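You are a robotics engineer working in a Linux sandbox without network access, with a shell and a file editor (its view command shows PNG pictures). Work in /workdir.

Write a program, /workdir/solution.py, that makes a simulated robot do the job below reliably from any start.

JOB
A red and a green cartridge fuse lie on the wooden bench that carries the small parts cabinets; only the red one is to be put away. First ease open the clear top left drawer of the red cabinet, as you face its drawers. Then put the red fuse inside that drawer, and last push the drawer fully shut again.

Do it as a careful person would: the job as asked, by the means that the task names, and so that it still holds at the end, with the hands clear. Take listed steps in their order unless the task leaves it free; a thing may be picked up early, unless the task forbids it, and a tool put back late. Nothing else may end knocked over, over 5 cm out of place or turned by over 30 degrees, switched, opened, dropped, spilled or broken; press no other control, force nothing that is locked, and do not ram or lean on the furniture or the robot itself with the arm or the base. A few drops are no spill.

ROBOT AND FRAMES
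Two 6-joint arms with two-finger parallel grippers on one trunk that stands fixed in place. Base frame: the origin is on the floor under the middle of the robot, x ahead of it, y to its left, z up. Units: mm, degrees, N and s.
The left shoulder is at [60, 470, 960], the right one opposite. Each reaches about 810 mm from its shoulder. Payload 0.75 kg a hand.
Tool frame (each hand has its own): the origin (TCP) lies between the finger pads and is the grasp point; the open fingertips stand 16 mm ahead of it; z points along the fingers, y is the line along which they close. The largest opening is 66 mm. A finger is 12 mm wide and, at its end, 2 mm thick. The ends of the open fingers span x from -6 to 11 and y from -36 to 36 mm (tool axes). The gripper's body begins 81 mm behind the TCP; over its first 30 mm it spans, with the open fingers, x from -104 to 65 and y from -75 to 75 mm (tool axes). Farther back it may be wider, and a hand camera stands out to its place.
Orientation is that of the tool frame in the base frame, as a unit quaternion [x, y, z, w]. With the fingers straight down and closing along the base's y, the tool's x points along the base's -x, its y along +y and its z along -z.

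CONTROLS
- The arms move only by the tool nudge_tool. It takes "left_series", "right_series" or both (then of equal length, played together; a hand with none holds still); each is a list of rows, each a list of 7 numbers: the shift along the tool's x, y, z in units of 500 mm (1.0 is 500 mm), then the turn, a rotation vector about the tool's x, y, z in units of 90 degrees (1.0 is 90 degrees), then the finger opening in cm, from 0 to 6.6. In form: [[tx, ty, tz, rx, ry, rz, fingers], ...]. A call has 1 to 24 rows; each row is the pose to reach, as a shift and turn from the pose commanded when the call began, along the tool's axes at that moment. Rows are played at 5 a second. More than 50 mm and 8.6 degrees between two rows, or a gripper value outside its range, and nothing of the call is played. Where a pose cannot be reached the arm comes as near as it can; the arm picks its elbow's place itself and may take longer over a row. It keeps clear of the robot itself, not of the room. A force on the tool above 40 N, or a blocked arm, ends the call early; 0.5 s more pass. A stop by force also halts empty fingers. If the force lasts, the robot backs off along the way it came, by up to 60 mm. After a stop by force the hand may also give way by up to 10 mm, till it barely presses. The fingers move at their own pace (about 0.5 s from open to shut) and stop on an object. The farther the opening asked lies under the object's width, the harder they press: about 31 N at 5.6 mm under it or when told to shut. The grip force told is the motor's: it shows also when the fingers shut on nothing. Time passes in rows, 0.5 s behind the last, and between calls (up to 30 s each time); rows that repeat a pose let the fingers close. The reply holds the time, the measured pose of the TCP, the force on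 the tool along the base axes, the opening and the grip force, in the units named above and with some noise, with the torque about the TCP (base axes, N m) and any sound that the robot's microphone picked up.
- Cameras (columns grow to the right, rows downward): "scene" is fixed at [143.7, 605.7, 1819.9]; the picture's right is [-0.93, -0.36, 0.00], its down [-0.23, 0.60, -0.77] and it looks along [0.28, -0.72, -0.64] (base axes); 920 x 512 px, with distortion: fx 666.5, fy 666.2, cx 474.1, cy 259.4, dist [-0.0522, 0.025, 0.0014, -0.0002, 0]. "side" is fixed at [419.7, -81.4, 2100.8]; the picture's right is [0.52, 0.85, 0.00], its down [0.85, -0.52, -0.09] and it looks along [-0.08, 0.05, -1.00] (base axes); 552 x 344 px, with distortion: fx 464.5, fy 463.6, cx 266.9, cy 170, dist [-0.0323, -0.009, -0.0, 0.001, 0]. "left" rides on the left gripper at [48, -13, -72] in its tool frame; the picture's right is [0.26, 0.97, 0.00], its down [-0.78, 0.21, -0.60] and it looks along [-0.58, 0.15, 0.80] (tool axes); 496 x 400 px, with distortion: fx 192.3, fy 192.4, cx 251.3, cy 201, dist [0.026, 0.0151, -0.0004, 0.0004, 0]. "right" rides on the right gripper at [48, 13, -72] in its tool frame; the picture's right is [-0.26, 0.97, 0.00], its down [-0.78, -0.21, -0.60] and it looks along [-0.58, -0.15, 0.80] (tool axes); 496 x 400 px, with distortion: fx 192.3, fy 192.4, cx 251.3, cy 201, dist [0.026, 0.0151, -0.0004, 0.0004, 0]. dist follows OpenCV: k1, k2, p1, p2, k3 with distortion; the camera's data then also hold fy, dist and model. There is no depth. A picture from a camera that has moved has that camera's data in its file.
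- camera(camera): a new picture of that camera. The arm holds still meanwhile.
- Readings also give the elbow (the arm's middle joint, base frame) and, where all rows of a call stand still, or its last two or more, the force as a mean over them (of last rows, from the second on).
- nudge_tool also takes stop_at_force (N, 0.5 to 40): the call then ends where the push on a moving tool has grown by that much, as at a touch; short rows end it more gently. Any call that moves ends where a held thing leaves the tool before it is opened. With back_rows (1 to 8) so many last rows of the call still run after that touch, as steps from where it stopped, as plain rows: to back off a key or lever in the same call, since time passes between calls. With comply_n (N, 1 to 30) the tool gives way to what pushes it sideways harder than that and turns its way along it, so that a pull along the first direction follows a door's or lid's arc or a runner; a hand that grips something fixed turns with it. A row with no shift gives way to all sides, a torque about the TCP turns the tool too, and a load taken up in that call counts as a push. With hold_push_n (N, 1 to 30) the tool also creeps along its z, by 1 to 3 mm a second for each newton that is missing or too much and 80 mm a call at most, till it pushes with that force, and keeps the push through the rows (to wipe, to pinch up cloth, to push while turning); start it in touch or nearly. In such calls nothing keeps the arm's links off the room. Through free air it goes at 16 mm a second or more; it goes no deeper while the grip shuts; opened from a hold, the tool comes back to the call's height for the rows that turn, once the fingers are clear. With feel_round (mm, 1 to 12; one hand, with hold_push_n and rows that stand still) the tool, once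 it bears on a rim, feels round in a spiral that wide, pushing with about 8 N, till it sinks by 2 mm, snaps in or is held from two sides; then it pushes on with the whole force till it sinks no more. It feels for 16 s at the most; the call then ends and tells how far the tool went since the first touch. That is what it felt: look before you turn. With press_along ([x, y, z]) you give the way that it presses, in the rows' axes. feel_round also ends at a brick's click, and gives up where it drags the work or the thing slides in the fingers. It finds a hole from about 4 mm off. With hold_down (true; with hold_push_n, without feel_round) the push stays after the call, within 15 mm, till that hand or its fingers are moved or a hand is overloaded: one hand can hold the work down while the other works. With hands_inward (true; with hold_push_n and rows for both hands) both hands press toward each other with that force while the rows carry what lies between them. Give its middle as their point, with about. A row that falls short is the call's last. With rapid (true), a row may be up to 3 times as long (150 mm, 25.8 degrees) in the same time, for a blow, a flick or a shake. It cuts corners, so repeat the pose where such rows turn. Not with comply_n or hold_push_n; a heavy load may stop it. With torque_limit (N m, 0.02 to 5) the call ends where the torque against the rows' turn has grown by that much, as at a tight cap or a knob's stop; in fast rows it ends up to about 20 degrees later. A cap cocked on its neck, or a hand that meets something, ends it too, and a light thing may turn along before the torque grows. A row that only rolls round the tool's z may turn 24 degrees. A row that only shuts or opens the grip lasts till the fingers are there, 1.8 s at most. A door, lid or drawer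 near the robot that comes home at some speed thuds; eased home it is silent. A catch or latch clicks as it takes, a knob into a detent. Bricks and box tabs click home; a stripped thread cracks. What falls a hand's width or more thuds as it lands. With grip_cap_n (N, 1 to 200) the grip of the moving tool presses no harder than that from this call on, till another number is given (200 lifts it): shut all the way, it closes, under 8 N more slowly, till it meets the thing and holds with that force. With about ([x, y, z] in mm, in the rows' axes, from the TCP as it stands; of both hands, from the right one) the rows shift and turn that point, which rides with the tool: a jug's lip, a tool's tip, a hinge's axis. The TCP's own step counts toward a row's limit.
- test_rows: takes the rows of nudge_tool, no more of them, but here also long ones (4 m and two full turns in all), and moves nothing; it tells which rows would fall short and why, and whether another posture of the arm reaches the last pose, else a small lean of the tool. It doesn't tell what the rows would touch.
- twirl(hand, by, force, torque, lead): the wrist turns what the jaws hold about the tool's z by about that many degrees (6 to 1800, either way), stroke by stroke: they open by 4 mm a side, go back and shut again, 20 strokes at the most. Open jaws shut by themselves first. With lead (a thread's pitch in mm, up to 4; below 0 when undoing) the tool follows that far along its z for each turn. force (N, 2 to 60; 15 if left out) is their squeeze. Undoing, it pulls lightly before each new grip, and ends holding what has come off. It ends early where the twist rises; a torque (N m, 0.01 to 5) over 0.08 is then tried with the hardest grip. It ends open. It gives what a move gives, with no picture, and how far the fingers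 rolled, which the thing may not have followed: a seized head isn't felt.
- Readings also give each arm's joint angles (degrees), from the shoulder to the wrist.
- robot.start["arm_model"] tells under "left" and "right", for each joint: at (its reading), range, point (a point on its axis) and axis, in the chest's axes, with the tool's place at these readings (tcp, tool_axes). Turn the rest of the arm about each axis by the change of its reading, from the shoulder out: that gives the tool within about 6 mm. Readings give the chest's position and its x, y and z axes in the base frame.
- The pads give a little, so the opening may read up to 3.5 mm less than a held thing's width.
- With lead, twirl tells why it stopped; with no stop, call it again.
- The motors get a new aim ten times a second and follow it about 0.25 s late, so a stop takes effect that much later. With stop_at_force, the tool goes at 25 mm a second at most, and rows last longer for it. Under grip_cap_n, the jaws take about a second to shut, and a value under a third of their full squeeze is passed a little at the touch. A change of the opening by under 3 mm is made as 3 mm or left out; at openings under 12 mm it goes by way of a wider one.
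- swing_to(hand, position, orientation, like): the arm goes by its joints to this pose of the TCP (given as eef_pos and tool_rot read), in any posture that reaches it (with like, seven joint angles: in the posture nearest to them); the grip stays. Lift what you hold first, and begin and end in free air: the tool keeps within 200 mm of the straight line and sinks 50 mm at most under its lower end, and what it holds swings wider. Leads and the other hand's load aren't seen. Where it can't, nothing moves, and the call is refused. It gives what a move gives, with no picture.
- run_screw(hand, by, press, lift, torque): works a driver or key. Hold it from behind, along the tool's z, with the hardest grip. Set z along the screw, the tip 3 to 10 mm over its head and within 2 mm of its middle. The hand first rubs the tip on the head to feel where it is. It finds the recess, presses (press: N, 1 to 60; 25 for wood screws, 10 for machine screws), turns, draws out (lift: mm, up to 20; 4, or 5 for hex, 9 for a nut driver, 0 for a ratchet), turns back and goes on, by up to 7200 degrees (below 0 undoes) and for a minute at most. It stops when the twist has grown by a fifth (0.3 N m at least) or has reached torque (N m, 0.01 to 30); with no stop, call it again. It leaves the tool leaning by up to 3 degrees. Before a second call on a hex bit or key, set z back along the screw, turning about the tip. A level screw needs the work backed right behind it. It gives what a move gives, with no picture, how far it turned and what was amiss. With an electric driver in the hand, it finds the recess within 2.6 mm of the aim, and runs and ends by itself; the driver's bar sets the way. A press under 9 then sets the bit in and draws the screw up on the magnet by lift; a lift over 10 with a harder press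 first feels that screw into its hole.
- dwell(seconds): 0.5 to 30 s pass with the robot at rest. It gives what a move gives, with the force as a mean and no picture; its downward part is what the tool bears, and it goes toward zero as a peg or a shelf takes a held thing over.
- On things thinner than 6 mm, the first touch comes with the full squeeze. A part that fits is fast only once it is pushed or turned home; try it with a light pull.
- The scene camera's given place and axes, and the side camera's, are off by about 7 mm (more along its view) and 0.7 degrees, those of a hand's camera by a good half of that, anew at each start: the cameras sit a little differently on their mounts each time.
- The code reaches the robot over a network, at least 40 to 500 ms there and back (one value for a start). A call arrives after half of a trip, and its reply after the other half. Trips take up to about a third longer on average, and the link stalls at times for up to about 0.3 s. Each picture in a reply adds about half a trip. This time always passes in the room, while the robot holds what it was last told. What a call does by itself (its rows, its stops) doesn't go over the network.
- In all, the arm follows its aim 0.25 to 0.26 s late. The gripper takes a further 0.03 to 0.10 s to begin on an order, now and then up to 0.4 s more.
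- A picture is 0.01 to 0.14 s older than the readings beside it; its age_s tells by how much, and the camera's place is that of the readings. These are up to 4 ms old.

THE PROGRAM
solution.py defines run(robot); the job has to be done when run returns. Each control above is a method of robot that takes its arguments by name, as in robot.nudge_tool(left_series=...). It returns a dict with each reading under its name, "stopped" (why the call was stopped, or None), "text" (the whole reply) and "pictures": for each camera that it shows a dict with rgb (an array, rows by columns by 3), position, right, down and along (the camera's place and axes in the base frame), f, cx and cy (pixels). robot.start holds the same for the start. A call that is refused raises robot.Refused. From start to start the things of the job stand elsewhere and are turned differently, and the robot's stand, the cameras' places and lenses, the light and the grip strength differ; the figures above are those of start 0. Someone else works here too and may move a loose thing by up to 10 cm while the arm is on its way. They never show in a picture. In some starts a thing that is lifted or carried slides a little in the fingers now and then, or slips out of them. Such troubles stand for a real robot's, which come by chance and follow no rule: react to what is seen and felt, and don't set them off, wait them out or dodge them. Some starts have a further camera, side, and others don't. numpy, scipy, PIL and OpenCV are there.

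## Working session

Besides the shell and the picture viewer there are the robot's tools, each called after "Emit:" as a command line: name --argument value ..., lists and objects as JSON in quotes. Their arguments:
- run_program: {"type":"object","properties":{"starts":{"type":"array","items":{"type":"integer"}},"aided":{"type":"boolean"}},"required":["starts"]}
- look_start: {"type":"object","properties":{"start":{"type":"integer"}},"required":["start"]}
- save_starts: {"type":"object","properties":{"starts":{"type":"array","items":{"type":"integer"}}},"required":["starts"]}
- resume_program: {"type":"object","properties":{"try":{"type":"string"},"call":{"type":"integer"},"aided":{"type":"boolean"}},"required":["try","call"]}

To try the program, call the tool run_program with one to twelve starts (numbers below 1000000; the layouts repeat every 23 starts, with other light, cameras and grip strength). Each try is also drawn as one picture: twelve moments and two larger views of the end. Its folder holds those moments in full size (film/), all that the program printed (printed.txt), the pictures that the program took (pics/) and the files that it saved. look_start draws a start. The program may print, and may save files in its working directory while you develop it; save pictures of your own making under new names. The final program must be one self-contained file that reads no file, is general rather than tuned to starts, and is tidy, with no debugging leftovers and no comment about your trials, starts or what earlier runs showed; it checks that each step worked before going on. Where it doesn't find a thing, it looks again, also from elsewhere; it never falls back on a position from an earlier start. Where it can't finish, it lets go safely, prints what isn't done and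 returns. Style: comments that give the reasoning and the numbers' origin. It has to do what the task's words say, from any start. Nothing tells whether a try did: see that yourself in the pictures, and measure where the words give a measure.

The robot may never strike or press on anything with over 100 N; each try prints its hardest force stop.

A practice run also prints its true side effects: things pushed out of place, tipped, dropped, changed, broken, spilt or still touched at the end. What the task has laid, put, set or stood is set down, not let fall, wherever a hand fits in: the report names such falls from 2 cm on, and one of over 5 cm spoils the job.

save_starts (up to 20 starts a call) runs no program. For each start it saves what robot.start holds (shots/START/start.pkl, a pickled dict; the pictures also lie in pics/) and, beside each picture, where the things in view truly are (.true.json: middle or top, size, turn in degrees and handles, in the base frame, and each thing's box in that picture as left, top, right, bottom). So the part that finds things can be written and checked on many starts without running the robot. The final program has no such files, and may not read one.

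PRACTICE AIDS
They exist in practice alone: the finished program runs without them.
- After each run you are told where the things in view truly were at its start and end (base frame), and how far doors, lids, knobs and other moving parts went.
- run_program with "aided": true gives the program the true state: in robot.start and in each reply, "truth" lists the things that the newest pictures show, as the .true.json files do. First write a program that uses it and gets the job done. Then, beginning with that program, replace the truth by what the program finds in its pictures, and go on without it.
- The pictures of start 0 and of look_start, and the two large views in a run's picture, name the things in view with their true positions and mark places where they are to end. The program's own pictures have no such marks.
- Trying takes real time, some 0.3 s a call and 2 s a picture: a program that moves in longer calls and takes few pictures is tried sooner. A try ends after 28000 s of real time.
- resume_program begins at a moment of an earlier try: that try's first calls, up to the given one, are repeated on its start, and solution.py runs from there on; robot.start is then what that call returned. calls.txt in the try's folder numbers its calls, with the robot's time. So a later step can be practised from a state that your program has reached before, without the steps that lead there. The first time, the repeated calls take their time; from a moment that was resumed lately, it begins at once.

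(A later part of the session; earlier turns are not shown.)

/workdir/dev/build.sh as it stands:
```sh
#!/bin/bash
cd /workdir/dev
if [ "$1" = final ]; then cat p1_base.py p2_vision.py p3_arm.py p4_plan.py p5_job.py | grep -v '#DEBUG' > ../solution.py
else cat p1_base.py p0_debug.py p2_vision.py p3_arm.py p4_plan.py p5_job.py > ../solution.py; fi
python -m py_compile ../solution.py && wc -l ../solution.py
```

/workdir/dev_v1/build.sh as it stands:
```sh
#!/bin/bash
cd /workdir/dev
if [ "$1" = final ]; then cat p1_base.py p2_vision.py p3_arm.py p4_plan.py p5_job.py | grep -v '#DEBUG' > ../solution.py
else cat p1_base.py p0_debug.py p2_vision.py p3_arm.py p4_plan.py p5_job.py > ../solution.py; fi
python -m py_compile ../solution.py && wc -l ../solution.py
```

```bash
cd /workdir/dev && ./build.sh && wc -l ../solution.py p*.py && cat p1_base.py p0_debug.py
```

```text
1468 ../solution.py
  1468 ../solution.py
    19 p0_debug.py
   260 p1_base.py
   306 p2_vision.py
   345 p3_arm.py
   179 p4_plan.py
   359 p5_job.py
  2936 total
"""Put the red cartridge fuse into the top left drawer of the red cabinet.

The arms are soft and their readings are off by millimetres and degrees, while the
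fingers fit into the drawer with only a few millimetres to spare. So all work is
planned in the bench frame, which is fixed to the red cabinet, and a hand finds
its true pose in that frame by fitting the grid of drawers in its own picture.

Bench frame: the origin is in the cabinet's front face, behind the drawer's pull tab;
x points into the cabinet, y to the left, z up. Lengths are in mm, angles in radians.
"""
import cv2
import numpy as np
from scipy.ndimage import map_coordinates
from scipy.optimize import least_squares
from scipy.spatial.transform import Rotation

DEG = np.pi / 180
RNG = np.random.default_rng(0)

# The furniture, measured in pictures that were rectified on the grid of drawers.
PITCH_Y, PITCH_Z = 97.0, 73.0           # from one drawer to the next
CELL_Y, CELL_TOP, CELL_BOTTOM = 45.0, 28.0, -37.0   # a drawer's opening in the frame
CABINET_LOW = np.array([0.0, -344.0, -263.0])       # the red cabinet's corners
CABINET_HIGH = np.array([158.0, 53.0, 37.0])
YELLOW_Y = 450.0                        # the yellow twin is bolted down this far left
BENCH_Z, BENCH_FRONT, BENCH_RIGHT, BENCH_LEFT = -263.0, -190.0, -395.0, 557.0
BENCH_HEIGHT = 860.0                    # of its top over the floor
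DRAWER_FRONT = -3.0                     # a shut drawer stands proud of the frame
TAB_DEPTH, TAB_HALF = 17.0, 29.0        # its pull tab, a level plate 2.6 thick
DRAWER_HALF, DRAWER_WALL = 44.0, 2.5
DRAWER_FLOOR, DRAWER_RIM, DRAWER_TRAVEL = -32.0, 27.0, 125.0
FUSE_HALF, FUSE_RADIUS = 38.0, 10.0     # over the brass caps
BODY_HALF, BODY_RADIUS = 26.7, 8.5      # the coloured part between them

# The hand (tool frame), measured in side views. Each row is a section of a finger:
# z, least x, greatest x, and its thickness outward from half the opening.
FINGER = np.array([[16, -2, 8, 1.5], [0, -7.5, 12, 8], [-20, -14, 20, 16],
                   [-40, -20, 34, 24], [-50, -21, 34, 26], [-78, -17, 27, 26]])
TIP = np.array([3.0, 0.0, 16.0])        # midway between the fingertips
WIDE_OPEN = 66.0


class Trouble(Exception):
    """A step that could not be done."""


# ---------------------------------------------------------------- small tools

def unit(v):
    v = np.asarray(v, float)
    return v / np.maximum(np.linalg.norm(v, axis=-1, keepdims=True), 1e-9)


def turn(axis, angle):
    """Rotation matrices about x, y or z (axis 0, 1, 2) for an array of angles."""
    angle = np.asarray(angle, float)
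    i, j = (axis + 1) % 3, (axis + 2) % 3
    m = np.zeros(angle.shape + (3, 3))
    m[..., axis, axis] = 1
    m[..., i, i] = m[..., j, j] = np.cos(angle)
    m[..., j, i] = np.sin(angle)
    m[..., i, j] = -np.sin(angle)
    return m


def flip(m):
    return np.swapaxes(m, -1, -2)


def apply(m, v):
    return (m @ np.asarray(v, float)[..., None])[..., 0]


def rotvec(m):
    return Rotation.from_matrix(m).as_rotvec()


def matrix(v):
    return Rotation.from_rotvec(v).as_matrix()


def lack(value, wanted):
    """By how much a value falls short."""
    return np.maximum(wanted - value, 0)


def lattice(*sides):
    """All points of a regular grid; each side is (first, last, count)."""
    grids = np.meshgrid(*[np.linspace(*side) for side in sides])
    return np.stack(grids, -1).reshape(-1, len(sides))


def search(score, start, spread, rounds, keep=20):
    """Maximise score(candidates, scale) by sampling ever closer round the best ones.

    spread holds standard deviations, or is a Cholesky factor; rounds lists
    (number of samples, share of the spread). Returns the best and its score.
    """
    best = np.atleast_2d(np.asarray(start, float))
    spread = np.asarray(spread, float)
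    spread = np.diag(spread) if spread.ndim == 1 else spread
    for count, scale in rounds:
        steps = scale * RNG.normal(size=(count, best.shape[1])) @ spread.T
        tried = np.r_[best, best[RNG.integers(len(best), size=count)] + steps]
        values = np.concatenate([score(part, scale) for part in
                                 np.array_split(tried, 1 + len(tried) // 1000)])
        best = tried[np.argsort(-values)[:keep]]
    return best[0], float(values.max())


# ---------------------------------------------------------------- kinematics

class Linkage:
    """An arm as waist, shoulder, elbow and a roll-pitch-roll wrist, in closed form.

    Poses are measured from the shoulder, along the base's axes. With all angles zero
    the arm lies stretched along x. Only the posture with the elbow up and the wrist
    pitched down is used, so that no path crosses the wrist's singularity.
    """
    TOOL = np.array([[0, 0, 1], [0, 1, 0], [-1, 0, 0]], float)

    def __init__(self, start, name):
        model = start["arm_model"][name]
        real = [0, 1, 3, 4, 5, 6]       # the third of the seven joints is rigid
        chest = np.array(start["chest axes"], float).T
        points = np.array(model["point"])[real] @ chest.T
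        axes = np.array(model["axis"])[real] @ chest.T
        tcp = chest @ model["tcp"]
        self.shoulder = points[1] + start["chest position"]
        self.upper, self.fore, self.hand = np.linalg.norm(
            [points[2] - points[1], points[4] - points[2], tcp - points[4]], axis=1)
        tool = chest @ np.array(model["tool_axes"]).T
        q = self.inverse(tcp - points[1], tool)[0]
        side = turn(2, q[0])[:, 1]
        own = np.array([[0, 0, 1], side, side, points[4] - points[2], side, tool[:, 2]])
        sign = np.sign((own * axes).sum(1))[:, None]
        room = (np.array(model["range"]) - np.array(model["at"])[:, None])[real] * DEG
        self.low, self.high = np.sort(q[:, None] + sign * room, axis=1).T
        self.low[2], self.low[4] = 0.0, 5 * DEG

    def forward(self, q):
        """TCP, tool axes, elbow and wrist for joint angles (..., 6)."""
        waist = turn(2, q[..., 0])
        fore = waist @ turn(1, q[..., 1] + q[..., 2])
        elbow = self.upper * (waist @ turn(1, q[..., 1]))[..., 0]
        wrist = elbow + self.fore * fore[..., 0]
        axes = fore @ turn(0, q[..., 3]) @ turn(1, q[..., 4]) @ turn(0, q[..., 5]) @ self.TOOL
        return wrist + self.hand * axes[..., 2], axes, elbow, wrist

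    def inverse(self, tcp, axes):
        """Joint angles, and how much farther the wrist could reach (below 0: too far)."""
        wrist = tcp - self.hand * axes[..., 2]
        far = np.linalg.norm(wrist, axis=-1)
        a, b = self.upper, self.fore
        bend = np.arccos(np.clip((far ** 2 - a * a - b * b) / (2 * a * b), -1, 1))
        waist = np.arctan2(wrist[..., 1], wrist[..., 0])
        lift = -np.arcsin(wrist[..., 2] / far) - np.arctan2(b * np.sin(bend), a + b * np.cos(bend))
        m = flip(turn(2, waist) @ turn(1, lift + bend)) @ axes @ self.TOOL.T
        q = np.stack([waist, lift, bend, np.arctan2(m[..., 1, 0], -m[..., 2, 0]),
                      np.arccos(np.clip(m[..., 0, 0], -1, 1)),
                      np.arctan2(m[..., 0, 1], m[..., 0, 2])], -1)
        return q, a + b - far

    def slack(self, q):
        """The least distance of any joint but the elbow from its limits."""
        return np.delete(np.minimum(q - self.low, self.high - q), 2, axis=-1).min(-1)


# ---------------------------------------------------------------- obstacles

def hand_balls(name, opening, spacing):
    """The hand as balls (x, y, z, radius) in the tool frame.

    The edges of the fingers and of the rail they run on are strings of points, with
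    the given spacing.
    """
    z = np.linspace(16, -78, int(94 / spacing) + 2)
    low, high, thick = (np.interp(-z, -FINGER[:, 0], FINGER[:, k]) for k in (1, 2, 3))
    balls = [np.c_[x, side * (opening / 2 + thick), z, 0 * z]
             for x in (low, high) for side in (-1, 1)]
    y = np.linspace(-75, 75, int(150 / spacing) + 2)
    balls += [np.c_[x + 0 * y, y, 0 * y - 78, 0 * y] for x in (-20, 26)]
    balls.append([[x, side * 75, -100, 0] for x in (-20, 33) for side in (-1, 1)])
    lens = 13 if name == "right" else -13
    balls.append([[55, lens, -82, 15], [38, lens, -88, 9]])            # the camera in use
    balls.append([[x, side * 8, z, 21] for x, z in ((-90, -120), (-72, -126))
                  for side in (-1, 1)] + [[-45, 0, -126, 14]])         # the large camera
    balls.append([[-3, 0, z, 36] for z in (-122, -150, -178, -205)])   # motor and wrist
    return np.vstack(balls)


def box(x, y, z):
    return np.array([x, y, z], float).T


class Room:
    """What the arms must keep off, as boxes in the bench frame, and the green fuse."""

    def __init__(self):
        self.travel = 0.0       # how far the drawer stands out
        self.green = None       # the green fuse, once it has been seen

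    def walls(self, hollow):
        """The cabinets and the drawer: as its walls if hollow, else as a solid block."""
        front, inner = -self.travel, DRAWER_HALF - DRAWER_WALL
        tab, tall = front - TAB_DEPTH, (DRAWER_FLOOR - 3, DRAWER_RIM)
        cabinets = box((0, 330), (CABINET_LOW[1], CABINET_HIGH[1] + YELLOW_Y),
                       (BENCH_Z, CABINET_HIGH[2]))
        if hollow:
            # The walls are thickened outward, so that none fits between two balls.
            return [cabinets, box((tab, front + DRAWER_WALL), (-60, 60), tall),
                    box((tab, 0), (inner, 60), tall), box((tab, 0), (-60, -inner), tall)]
        all_tabs = box((-TAB_DEPTH, 0), (-3 * PITCH_Y - TAB_HALF, YELLOW_Y + TAB_HALF),
                       (-3 * PITCH_Z - 2, 2))
        return [cabinets, all_tabs,
                box((front + DRAWER_FRONT, 0), (-DRAWER_HALF, DRAWER_HALF), tall),
                box((tab, front), (-TAB_HALF, TAB_HALF), (-2, 2))]


# The bench's level is kept everywhere: the arms' stand is nearly as high.
BENCH = box((-2000, 2000), (-2000, 2000), (-2000, BENCH_Z))


def gap_to_box(points, radii, block):
    """The least gap between balls (..., n, 3) and a box; below 0 inside it."""
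    out = [np.maximum(np.float32(a) - points[..., k], points[..., k] - np.float32(b))
           for k, (a, b) in enumerate(block.T)]
    deep = np.minimum(np.maximum(np.maximum(out[0], out[1]), out[2]), 0)
    return (np.sqrt(sum(np.maximum(d, 0) ** 2 for d in out)) + deep - radii).min(-1)


def gap_to_fuse(points, radii, fuse):
    """The least gap between balls (..., n, 3) and a fuse that lies on the bench."""
    if fuse is None:
        return np.full(points.shape[:-2], 1000.0)
    offset = points - fuse.middle
    along = np.clip(offset @ fuse.axis, 4 - FUSE_HALF, FUSE_HALF - 4)
    apart = np.linalg.norm(offset - along[..., None] * fuse.axis, axis=-1)
    return (apart - FUSE_RADIUS - 1 - radii).min(-1)


class Fuse:
    """A fuse's middle and the direction of its length."""

    def __init__(self, middle, axis):
        self.middle, self.axis = np.asarray(middle, float), unit(axis)

    @classmethod
    def on_bench(cls, x, y, yaw):
        return cls([x, y, BENCH_Z + FUSE_RADIUS], [np.cos(yaw), np.sin(yaw), 0])

    @property
    def yaw(self):
        return np.arctan2(self.axis[1], self.axis[0])

    def balls(self):
        along = np.linspace(3 - FUSE_HALF, FUSE_HALF - 3, 8)[:, None]
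        return np.c_[self.middle + along * self.axis, np.full(8, FUSE_RADIUS)]


import pickle  #DEBUG
LAST, FITS, LOG, VERBOSE = [], [], [], [True]  #DEBUG
def say(*a):  #DEBUG
    import numpy  #DEBUG
    numpy.set_printoptions(precision=1, suppress=True, linewidth=200, legacy="1.25")  #DEBUG
    if VERBOSE[0] == "file":  #DEBUG
        with open("debug.txt", "a") as f: print(*a, file=f)  #DEBUG
    elif VERBOSE[0]: print(*a)  #DEBUG
def debug_look(arm, view, before, fit):  #DEBUG
    now = arm.pose()  #DEBUG
    LOG.append(dict(kind="look", arm=arm.name, reading=arm.reading, state=arm.state, cov=arm.cov, lens=arm.lens, lens_axes=arm.lens_axes, n=fit[2] if fit else 0, width=arm.width, travel=arm.room.travel, rgb=view.rgb.astype("uint8"), focus=view.focus, centre=view.centre, dist=view.dist, place=view.place, axes=view.axes, pose=now, before=before))  #DEBUG
    say("  look", sum(e["kind"] == "look" for e in LOG) - 1, arm.name, fit[2] if fit else None, "at", now[0], "jump", now[0] - before[0], rotvec(now[1] @ before[1].T) / DEG, "off", arm.state[:6] / DEG)  #DEBUG
def debug_move(arm, way, touch, missed):  #DEBUG
    LOG.append(dict(kind="move", arm=arm.name, goal=arm.aim, way=way, touch=touch, reading=arm.reading, trim=arm.trim.copy(), missed=missed, held=arm.held is not None))  #DEBUG
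    if touch or np.linalg.norm(missed) > 3: say("    move", "T" if touch else "", arm.pose()[0], "err", -missed, "trim", arm.trim, way[:3])  #DEBUG
def debug_route(arm, effort, gaps, bends, path):  #DEBUG
    say("    route", effort, "gaps %.0f %.0f %.0f" % (gaps[0], gaps.min(), gaps[-1]), "bend %.0f" % (abs(bends).max() / DEG), "dq", (path[-1] - path[0]) / DEG, "minx %.0f" % (arm.link.forward(path)[0][:, 0].min() + arm.state[6]))  #DEBUG
def debug_plan(arm, stance, cost, gap, strain, fall):  #DEBUG
    say("  drawer plan", arm.name, stance[:3], stance[3:] / DEG, "cost %.0f gap %.1f strain %.1f fall %.1f" % (cost, gap, strain, fall))  #DEBUG
```

```bash
cd /workdir/dev && cat p2_vision.py
```

```text
# ---------------------------------------------------------------- seeing

class View:
    """A picture, its lens, and its camera's pose (place, axes) in some frame."""

    def __init__(self, picture):
        self.rgb = np.asarray(picture["rgb"])[..., :3].astype(np.float32)
        self.place = np.array(picture["position"], float)
        self.axes = Rotation.from_matrix(np.column_stack(
            [picture["right"], picture["down"], picture["along"]])).as_matrix()
        self.focus = (picture["f"], picture.get("fy", picture["f"]))
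        self.centre = (picture["cx"], picture["cy"])
        self.dist = np.array(picture.get("dist", np.zeros(5)), float)
        r, g, b = np.moveaxis(cv2.GaussianBlur(self.rgb, (0, 0), 0.6), -1, 0)
        top = np.maximum(np.maximum(r, g), b) + 25      # 25 keeps dark noise colourless
        # Wood, brass and yellow have more green than blue, which counts against red.
        self.red = (r - g - np.maximum(g - b, 0)) / top
        self.green = (g - np.maximum(r, b)) / top
        self.yellow = (np.minimum(r, g) - b) / top
        self.warm = (r - b) / top                       # both cabinets' paint

    def pixels(self, local):
        """Pixels of points in the camera's own axes, and which are in the picture."""
        depth = np.maximum(local[..., 2], 1)
        x, y = local[..., 0] / depth, local[..., 1] / depth
        rr = np.minimum(x * x + y * y, 3.5)
        k1, k2, p1, p2, k3 = self.dist
        radial = 1 + rr * (k1 + rr * (k2 + rr * k3))
        u = self.centre[0] + self.focus[0] * (x * radial + 2 * p1 * x * y + p2 * (rr + 2 * x * x))
        v = self.centre[1] + self.focus[1] * (y * radial + 2 * p2 * x * y + p1 * (rr + 2 * y * y))
        rows, columns = self.red.shape
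        seen = (depth > 10) & (rr < 3.5) & (u > 1) & (u < columns - 2) & (v > 1) & (v < rows - 2)
        return np.stack([u, v], -1), seen

    def project(self, points, place=None, axes=None):
        if place is None:
            place, axes = self.place, self.axes
        return self.pixels((points - place[..., None, :]) @ axes)

    def sample(self, image, points, place=None, axes=None):
        """An image's values at the points (0 outside it), and which points are in it."""
        uv, seen = self.project(points, place, axes)
        at = np.where(seen[..., None], uv + 0.5, 0).astype(int)
        return image[at[..., 1], at[..., 0]] * seen, seen


def smooth_at(image, uv):
    return map_coordinates(image, [uv[..., 1], uv[..., 0]], order=1, mode="nearest")


def step(value, low, high):
    return np.clip((value - low) / (high - low), 0, 1)


def hidden_by(block, place, points):
    """Whether the sight lines from place to the points pass through a box."""
    ray = points - place[..., None, :]
    ray = np.where(np.abs(ray) < 1e-6, 1e-6, ray)
    a, b = ((corner - place)[..., None, :] / ray for corner in block)
    enter, leave = np.minimum(a, b).max(-1), np.maximum(a, b).min(-1)
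    return (enter < leave) & (leave > 0), enter


def cell_outlines(shift):
    """Points on the outlines of a cabinet's 16 openings, and the normals into the frame."""
    outline = [((0, y, z), (0, 0, n)) for y in np.linspace(-36, 36, 5)
               for z, n in ((CELL_TOP, 1), (CELL_BOTTOM, -1))]
    outline += [((0, n * CELL_Y, z), (0, n, 0)) for n in (1, -1)
                for z in np.linspace(CELL_BOTTOM + 9, CELL_TOP - 9, 4)]
    points, normals = np.array(outline, float).swapaxes(0, 1)
    cells = np.array([(0, shift - PITCH_Y * j, -PITCH_Z * i) for i in range(4) for j in range(4)])
    return (cells[:, None] + points).reshape(-1, 3), np.tile(normals, (16, 1))


RED_OUTLINES = cell_outlines(0.0)
BOTH_OUTLINES = tuple(map(np.vstack, zip(RED_OUTLINES, cell_outlines(YELLOW_Y))))


def cabinet_score(view, place, axes):
    """How well the red cabinet's shape fits a picture, for many poses of the camera."""
    low, high = CABINET_LOW, CABINET_HIGH
    red = step(view.red, 0.2, 0.4)
    near_red = cv2.dilate(red, np.ones((3, 3), np.uint8))
    across, deep = (low[1] + 8, high[1] - 8, 9), (8, high[0] - 8, 4)
    tall = (low[2] + 8, high[2] - 8, 5)
    points, normals = (a[::7] for a in RED_OUTLINES)
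    faces = [(red, lattice(deep, across, (high[2], high[2], 1)), place[:, 2] > high[2]),
             (red, lattice(deep, (high[1], high[1], 1), tall), place[:, 1] > high[1]),
             (red, lattice(deep, (low[1], low[1], 1), tall), place[:, 1] < low[1]),
             (near_red, points + 3.5 * normals, place[:, 0] < 0),
             (-red, points - 22 * normals, place[:, 0] < 0)]
    total = sum(view.sample(image, spots, place, axes)[0].sum(-1) * facing
                for image, spots, facing in faces)
    # Points 12 mm outside the box's edges must not be red, unless the box is in line.
    shell = lattice(*[(a - 12, b + 12, n) for a, b, n in zip(low, high, (4, 7, 5))])
    shell = shell[((shell < low) | (shell > high)).sum(1) > 1]
    in_line = hidden_by((low, high), place, shell)[0]
    return total - 1.5 * (view.sample(red, shell, place, axes)[0] * ~in_line).sum(-1)


def fit_grid(view, pose_of, mean, cov):
    """Fit the drawers' openings in a picture.

    pose_of maps states to the camera's (place, axes) in the bench frame; mean and cov
    say what is known of the state. Returns the new mean and cov and the number of
    edge points that fit, or None where too little of the grid is seen.
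    """
    root = np.linalg.cholesky(cov)
    points, normals = BOTH_OUTLINES
    near = view.project(points, *pose_of(mean))[1]
    if near.sum() < 30:
        return None
    # Coarse: the bars lie on paint and the drawers beside them don't. Paint is warmer
    # than its surroundings, which also tells it from the evenly warm wood.
    paint = (view.warm > 0.38) & (view.warm - cv2.erode(view.warm, np.ones((9, 9), np.uint8)) > 0.25)
    away = cv2.distanceTransform((~paint).astype(np.uint8), cv2.DIST_L2, 3)
    some = np.flatnonzero(near)[::max(1, int(near.sum()) // 90)]
    bars, cells = points[some] + 3.5 * normals[some], points[some] - 20 * normals[some]

    def score(states, scale):
        closeness = np.exp(-away / (2.5 + 5 * scale))
        pose = pose_of(states)
        bar, bar_seen = view.sample(closeness, bars, *pose)
        cell, cell_seen = view.sample(closeness, cells, *pose)
        unlikely = (np.linalg.solve(root, (states - mean).T) ** 2).sum(0)
        return ((bar - cell) * (bar_seen & cell_seen)).sum(1) - 0.2 * unlikely

    state = search(score, mean, root, ((4000, 1.0), (2000, 0.3), (1500, 0.12)), keep=40)[0]

    # Fine: find the step from drawer to paint across each outline, and fit to those.
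    for reach in (5.0, 3.5, 2.5):
        pose = pose_of(state)
        uv, seen = view.project(points, *pose)
        along = view.project(points + np.cross(normals, [1, 0, 0]), *pose)[0] - uv
        outward = view.project(points + normals, *pose)[0] - uv
        across = unit(along[:, ::-1] * [1, -1])
        per_mm = (across * outward).sum(1)
        across *= np.sign(per_mm)[:, None]
        offsets = np.arange(-reach - 1, reach + 1.01, 0.25)
        profile = smooth_at(view.warm, uv[:, None] + across[:, None] * offsets[:, None])
        rise = profile[:, 8:] - profile[:, :-8]
        peak, each = rise.argmax(1), np.arange(len(uv))
        # Where the 7 mm bars are under 2 px wide, their two edges melt into one.
        good = (seen & (np.abs(per_mm) > 0.28) & (peak > 0) & (peak < rise.shape[1] - 1)
                & (rise[each, peak] > 0.15) & (profile[each, peak + 8] > 0.33))
        if good.sum() < 25:
            return None
        found = (uv + across * offsets[peak + 4, None])[good]
        spots, across = points[good], across[good]

        def misfit(z):
            off = ((view.project(spots, *pose_of(mean + root @ z))[0] - found) * across).sum(1)
            # Cauchy loss; neighbouring points err alike, so each counts as 1 px of noise.
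            return np.r_[np.sign(off) * 0.7 * np.sqrt(np.log1p((off / 0.7) ** 2)), z]

        fit = least_squares(misfit, np.linalg.solve(root, state - mean), method="lm")
        state = mean + root @ fit.x
    fitting = int((np.abs(fit.fun[:len(spots)]) < 0.75).sum())
    if fitting < max(25, 0.6 * len(spots)):
        return None
    return state, root @ np.linalg.inv(fit.jac.T @ fit.jac) @ root.T, fitting


def finger_outline(opening):
    """Points on the fingertips' outline as the hand's camera sees it, and its directions."""
    edges = [((8, 0.3, 16), (-2, 0, 16), 5), ((-2, 0, 16), (-12.3, 2.9, -14), 12),
             ((8, 1.8, 16), (12.1, 10, -4), 10)]
    points, directions = [], []
    for side in (1, -1):
        for a, b, count in edges:
            a, b = ((np.array(end) + [0, opening / 2, 0]) * [1, side, 1] for end in (a, b))
            points += [a + (b - a) * (k + 0.5) / count for k in range(count)]
            directions += [unit(b - a)] * count
    return np.array(points), np.array(directions)


def fit_mount(shots, place, axes):
    """The hand camera's true place in the tool frame, from the dark fingertips' outline.

    shots lists (view, opening); place and axes are the given mount. The given place is
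    off by about 4 mm; the error of the axes (0.4 degrees) is under 1 mm at the tips.
    """
    prepared = []
    for view, opening in shots:
        points, directions = finger_outline(opening)
        uv = view.project(points, place, axes)[0]
        across = unit((view.project(points + directions, place, axes)[0] - uv)[:, ::-1] * [1, -1])
        middles = np.repeat([half.mean(0) for half in np.split(uv, 2)], len(uv) // 2, axis=0)
        across *= np.sign(((uv - middles) * across).sum(1))[:, None]
        light = np.log(cv2.GaussianBlur(view.rgb.max(2), (0, 0), 1.0) + 20)
        prepared.append((view, points, across, light))

    def score(places, scale):
        total = 0
        for view, points, across, light in prepared:
            uv, gap = view.project(points, places, axes)[0], (0.8 + 2.2 * scale) * across
            total += np.clip(smooth_at(light, uv + gap) - smooth_at(light, uv - gap), -0.1, 0.5).mean(1)
        return total

    return search(score, place, [5, 5, 5], ((5000, 1.0), (1200, 0.25), (600, 0.08)))[0]


def find_cabinet(views):
    """The bench frame in the base frame, as (origin, yaw), or None."""
    def score(poses, _):
        origin = np.c_[poses[:, :2], np.full(len(poses), BENCH_HEIGHT - BENCH_Z)]
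        back = turn(2, -poses[:, 2])
        return sum(cabinet_score(view, apply(back, view.place - origin), back @ view.axes)
                   for view in views)

    # Anywhere within the arms' reach, with the drawers more or less toward the robot.
    seeds = np.array([(x, y, yaw) for x in range(300, 900, 25) for y in range(-700, 701, 25)
                      for yaw in np.arange(-2, 3) * 15 * DEG])
    (x, y, yaw), value = search(score, seeds, [15, 15, 6 * DEG],
                                ((0, 1.0), (1500, 1.0), (1000, 0.3), (500, 0.1)))
    if value < 25:
        return None
    return np.array([x, y, BENCH_HEIGHT - BENCH_Z]), yaw


def fuse_axes(states):
    """The direction of a fuse whose state is (x, y, z, yaw, pitch)."""
    yaw, pitch = states[..., 3], states[..., 4]
    return np.stack([np.cos(pitch) * np.cos(yaw), np.cos(pitch) * np.sin(yaw), np.sin(pitch)], -1)


def fit_fuse(view, paint, seeds, sigma, place=None, axes=None):
    """Fit a fuse's coloured body; returns the Fuse, or None where no fuse fits.

    paint tells from 0 to 1 how much each pixel has the body's colour. seeds are first
    guesses of the state; sigma says how far from their mean it may well lie.
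    """
    if place is None:
        place, axes = view.place, view.axes
    brass = step(view.yellow, 0.25, 0.45)
    # The white label covers the middle 30 mm, so the colour is sought beside it.
    along, ends, across = (-23, -20, -17, 17, 20, 23), (-1, 1), (-5, 0, 5)

    def evidence(states, scale):
        middle, axis = states[:, None, :3], fuse_axes(states)[:, None]
        side = unit(np.cross(axis, middle - place))
        toward = np.cross(axis, side)
        # The outline is probed just inside and just outside: 1.2 px, or more at first.
        pixel = np.linalg.norm(states[0, :3] - place) / view.focus[0]
        margin = min(1.2 * pixel + 3 * scale, 4.5)

        def mean_on(image, spots):
            s, t = np.array(spots, float).T[..., None]
            rise = np.sqrt(np.maximum(BODY_RADIUS ** 2 - t * t, 0))
            uv, seen = view.project(middle + s * axis + t * side + rise * toward, place, axes)
            return (smooth_at(image, uv) * seen).mean(1)

        inside, outside = (mean_on(paint, [(s, e * (BODY_RADIUS + m)) for s in along for e in ends]
                                   + [(e * (BODY_HALF + m), t) for t in across for e in ends])
                           for m in (-margin, margin))
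        caps = mean_on(brass, [(e * (BODY_HALF + 5), t) for t in across for e in ends])
        return inside - outside, caps

    def score(states, scale):
        body, caps = evidence(states, scale)
        return body + 0.2 * caps - 0.02 * (((states - seeds.mean(0)) / sigma) ** 2).sum(1)

    spread = np.minimum(sigma, [7, 7, 7, 12 * DEG, 12 * DEG])
    state = search(score, seeds, spread,
                   ((0, 1.0), (1200, 1.0), (800, 0.4), (600, 0.15), (400, 0.06)))[0]
    fuse = Fuse(state[:3], fuse_axes(state))
    body, caps = evidence(state[None], 0.5)
    whole = view.project(fuse.balls()[:, :3], place, axes)[1].all()
    LAST.append((round(float(body[0]), 2), round(float(caps[0]), 2), bool(whole))); FITS.append(fuse)  #DEBUG
    # A half hidden fuse scores 0.5, and a bar of the red cabinet has no brass at its ends.
    return fuse if whole and body[0] > 0.55 and caps[0] > 0.15 else None


def paint_of(view, colour):
    """The ramps lie halfway between the wood's value and the fuse's."""
    return step(view.red, 0.12, 0.42) if colour == "red" else step(view.green, -0.02, 0.15)


def find_lying(view, colour, xs, ys, floor):
    """A fuse that lies level on a floor, with its middle in the ranges xs and ys."""
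    paint = paint_of(view, colour)
    spots = lattice(*[(a, b, int((b - a) / 5) + 1) for a, b in (xs, ys)],
                    (floor + FUSE_RADIUS, floor + FUSE_RADIUS, 1))
    spots = spots[view.sample(paint, spots)[0] > 0.5]
    if floor < DRAWER_FLOOR:
        spots = spots[~hidden_by((CABINET_LOW - 5, CABINET_HIGH + 5), view.place, spots)[0]]
    if len(spots) < 5:
        return None
    seeds = np.array([[*spot, yaw, 0] for spot in spots[::1 + len(spots) // 500]
                      for yaw in np.arange(8) * np.pi / 8])
    return fit_fuse(view, paint, seeds, np.array([1e4, 1e4, 6, 1e4, 0.5 * DEG]))


def find_on_bench(view, colour):
    return find_lying(view, colour, (BENCH_FRONT - 20, -10), (BENCH_RIGHT, BENCH_LEFT), BENCH_Z)


def find_held(view, expected, lens, lens_axes):
    """The red fuse in the tool frame; it may have slid or swung between the fingers."""
    x, y, z = expected.axis * np.sign(expected.axis[0])
    seeds = lattice((-20, 20, 11), (0, 0, 1), (-12, 12, 7), (0, 0, 1), (-0.45, 0.45, 7))
    seeds += [*expected.middle, np.arctan2(y, x), np.arcsin(z)]
    sigma = np.array([15, 2, 10, 8 * DEG, 15 * DEG])
    return fit_fuse(view, paint_of(view, "red"), seeds, sigma, lens, lens_axes)
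```

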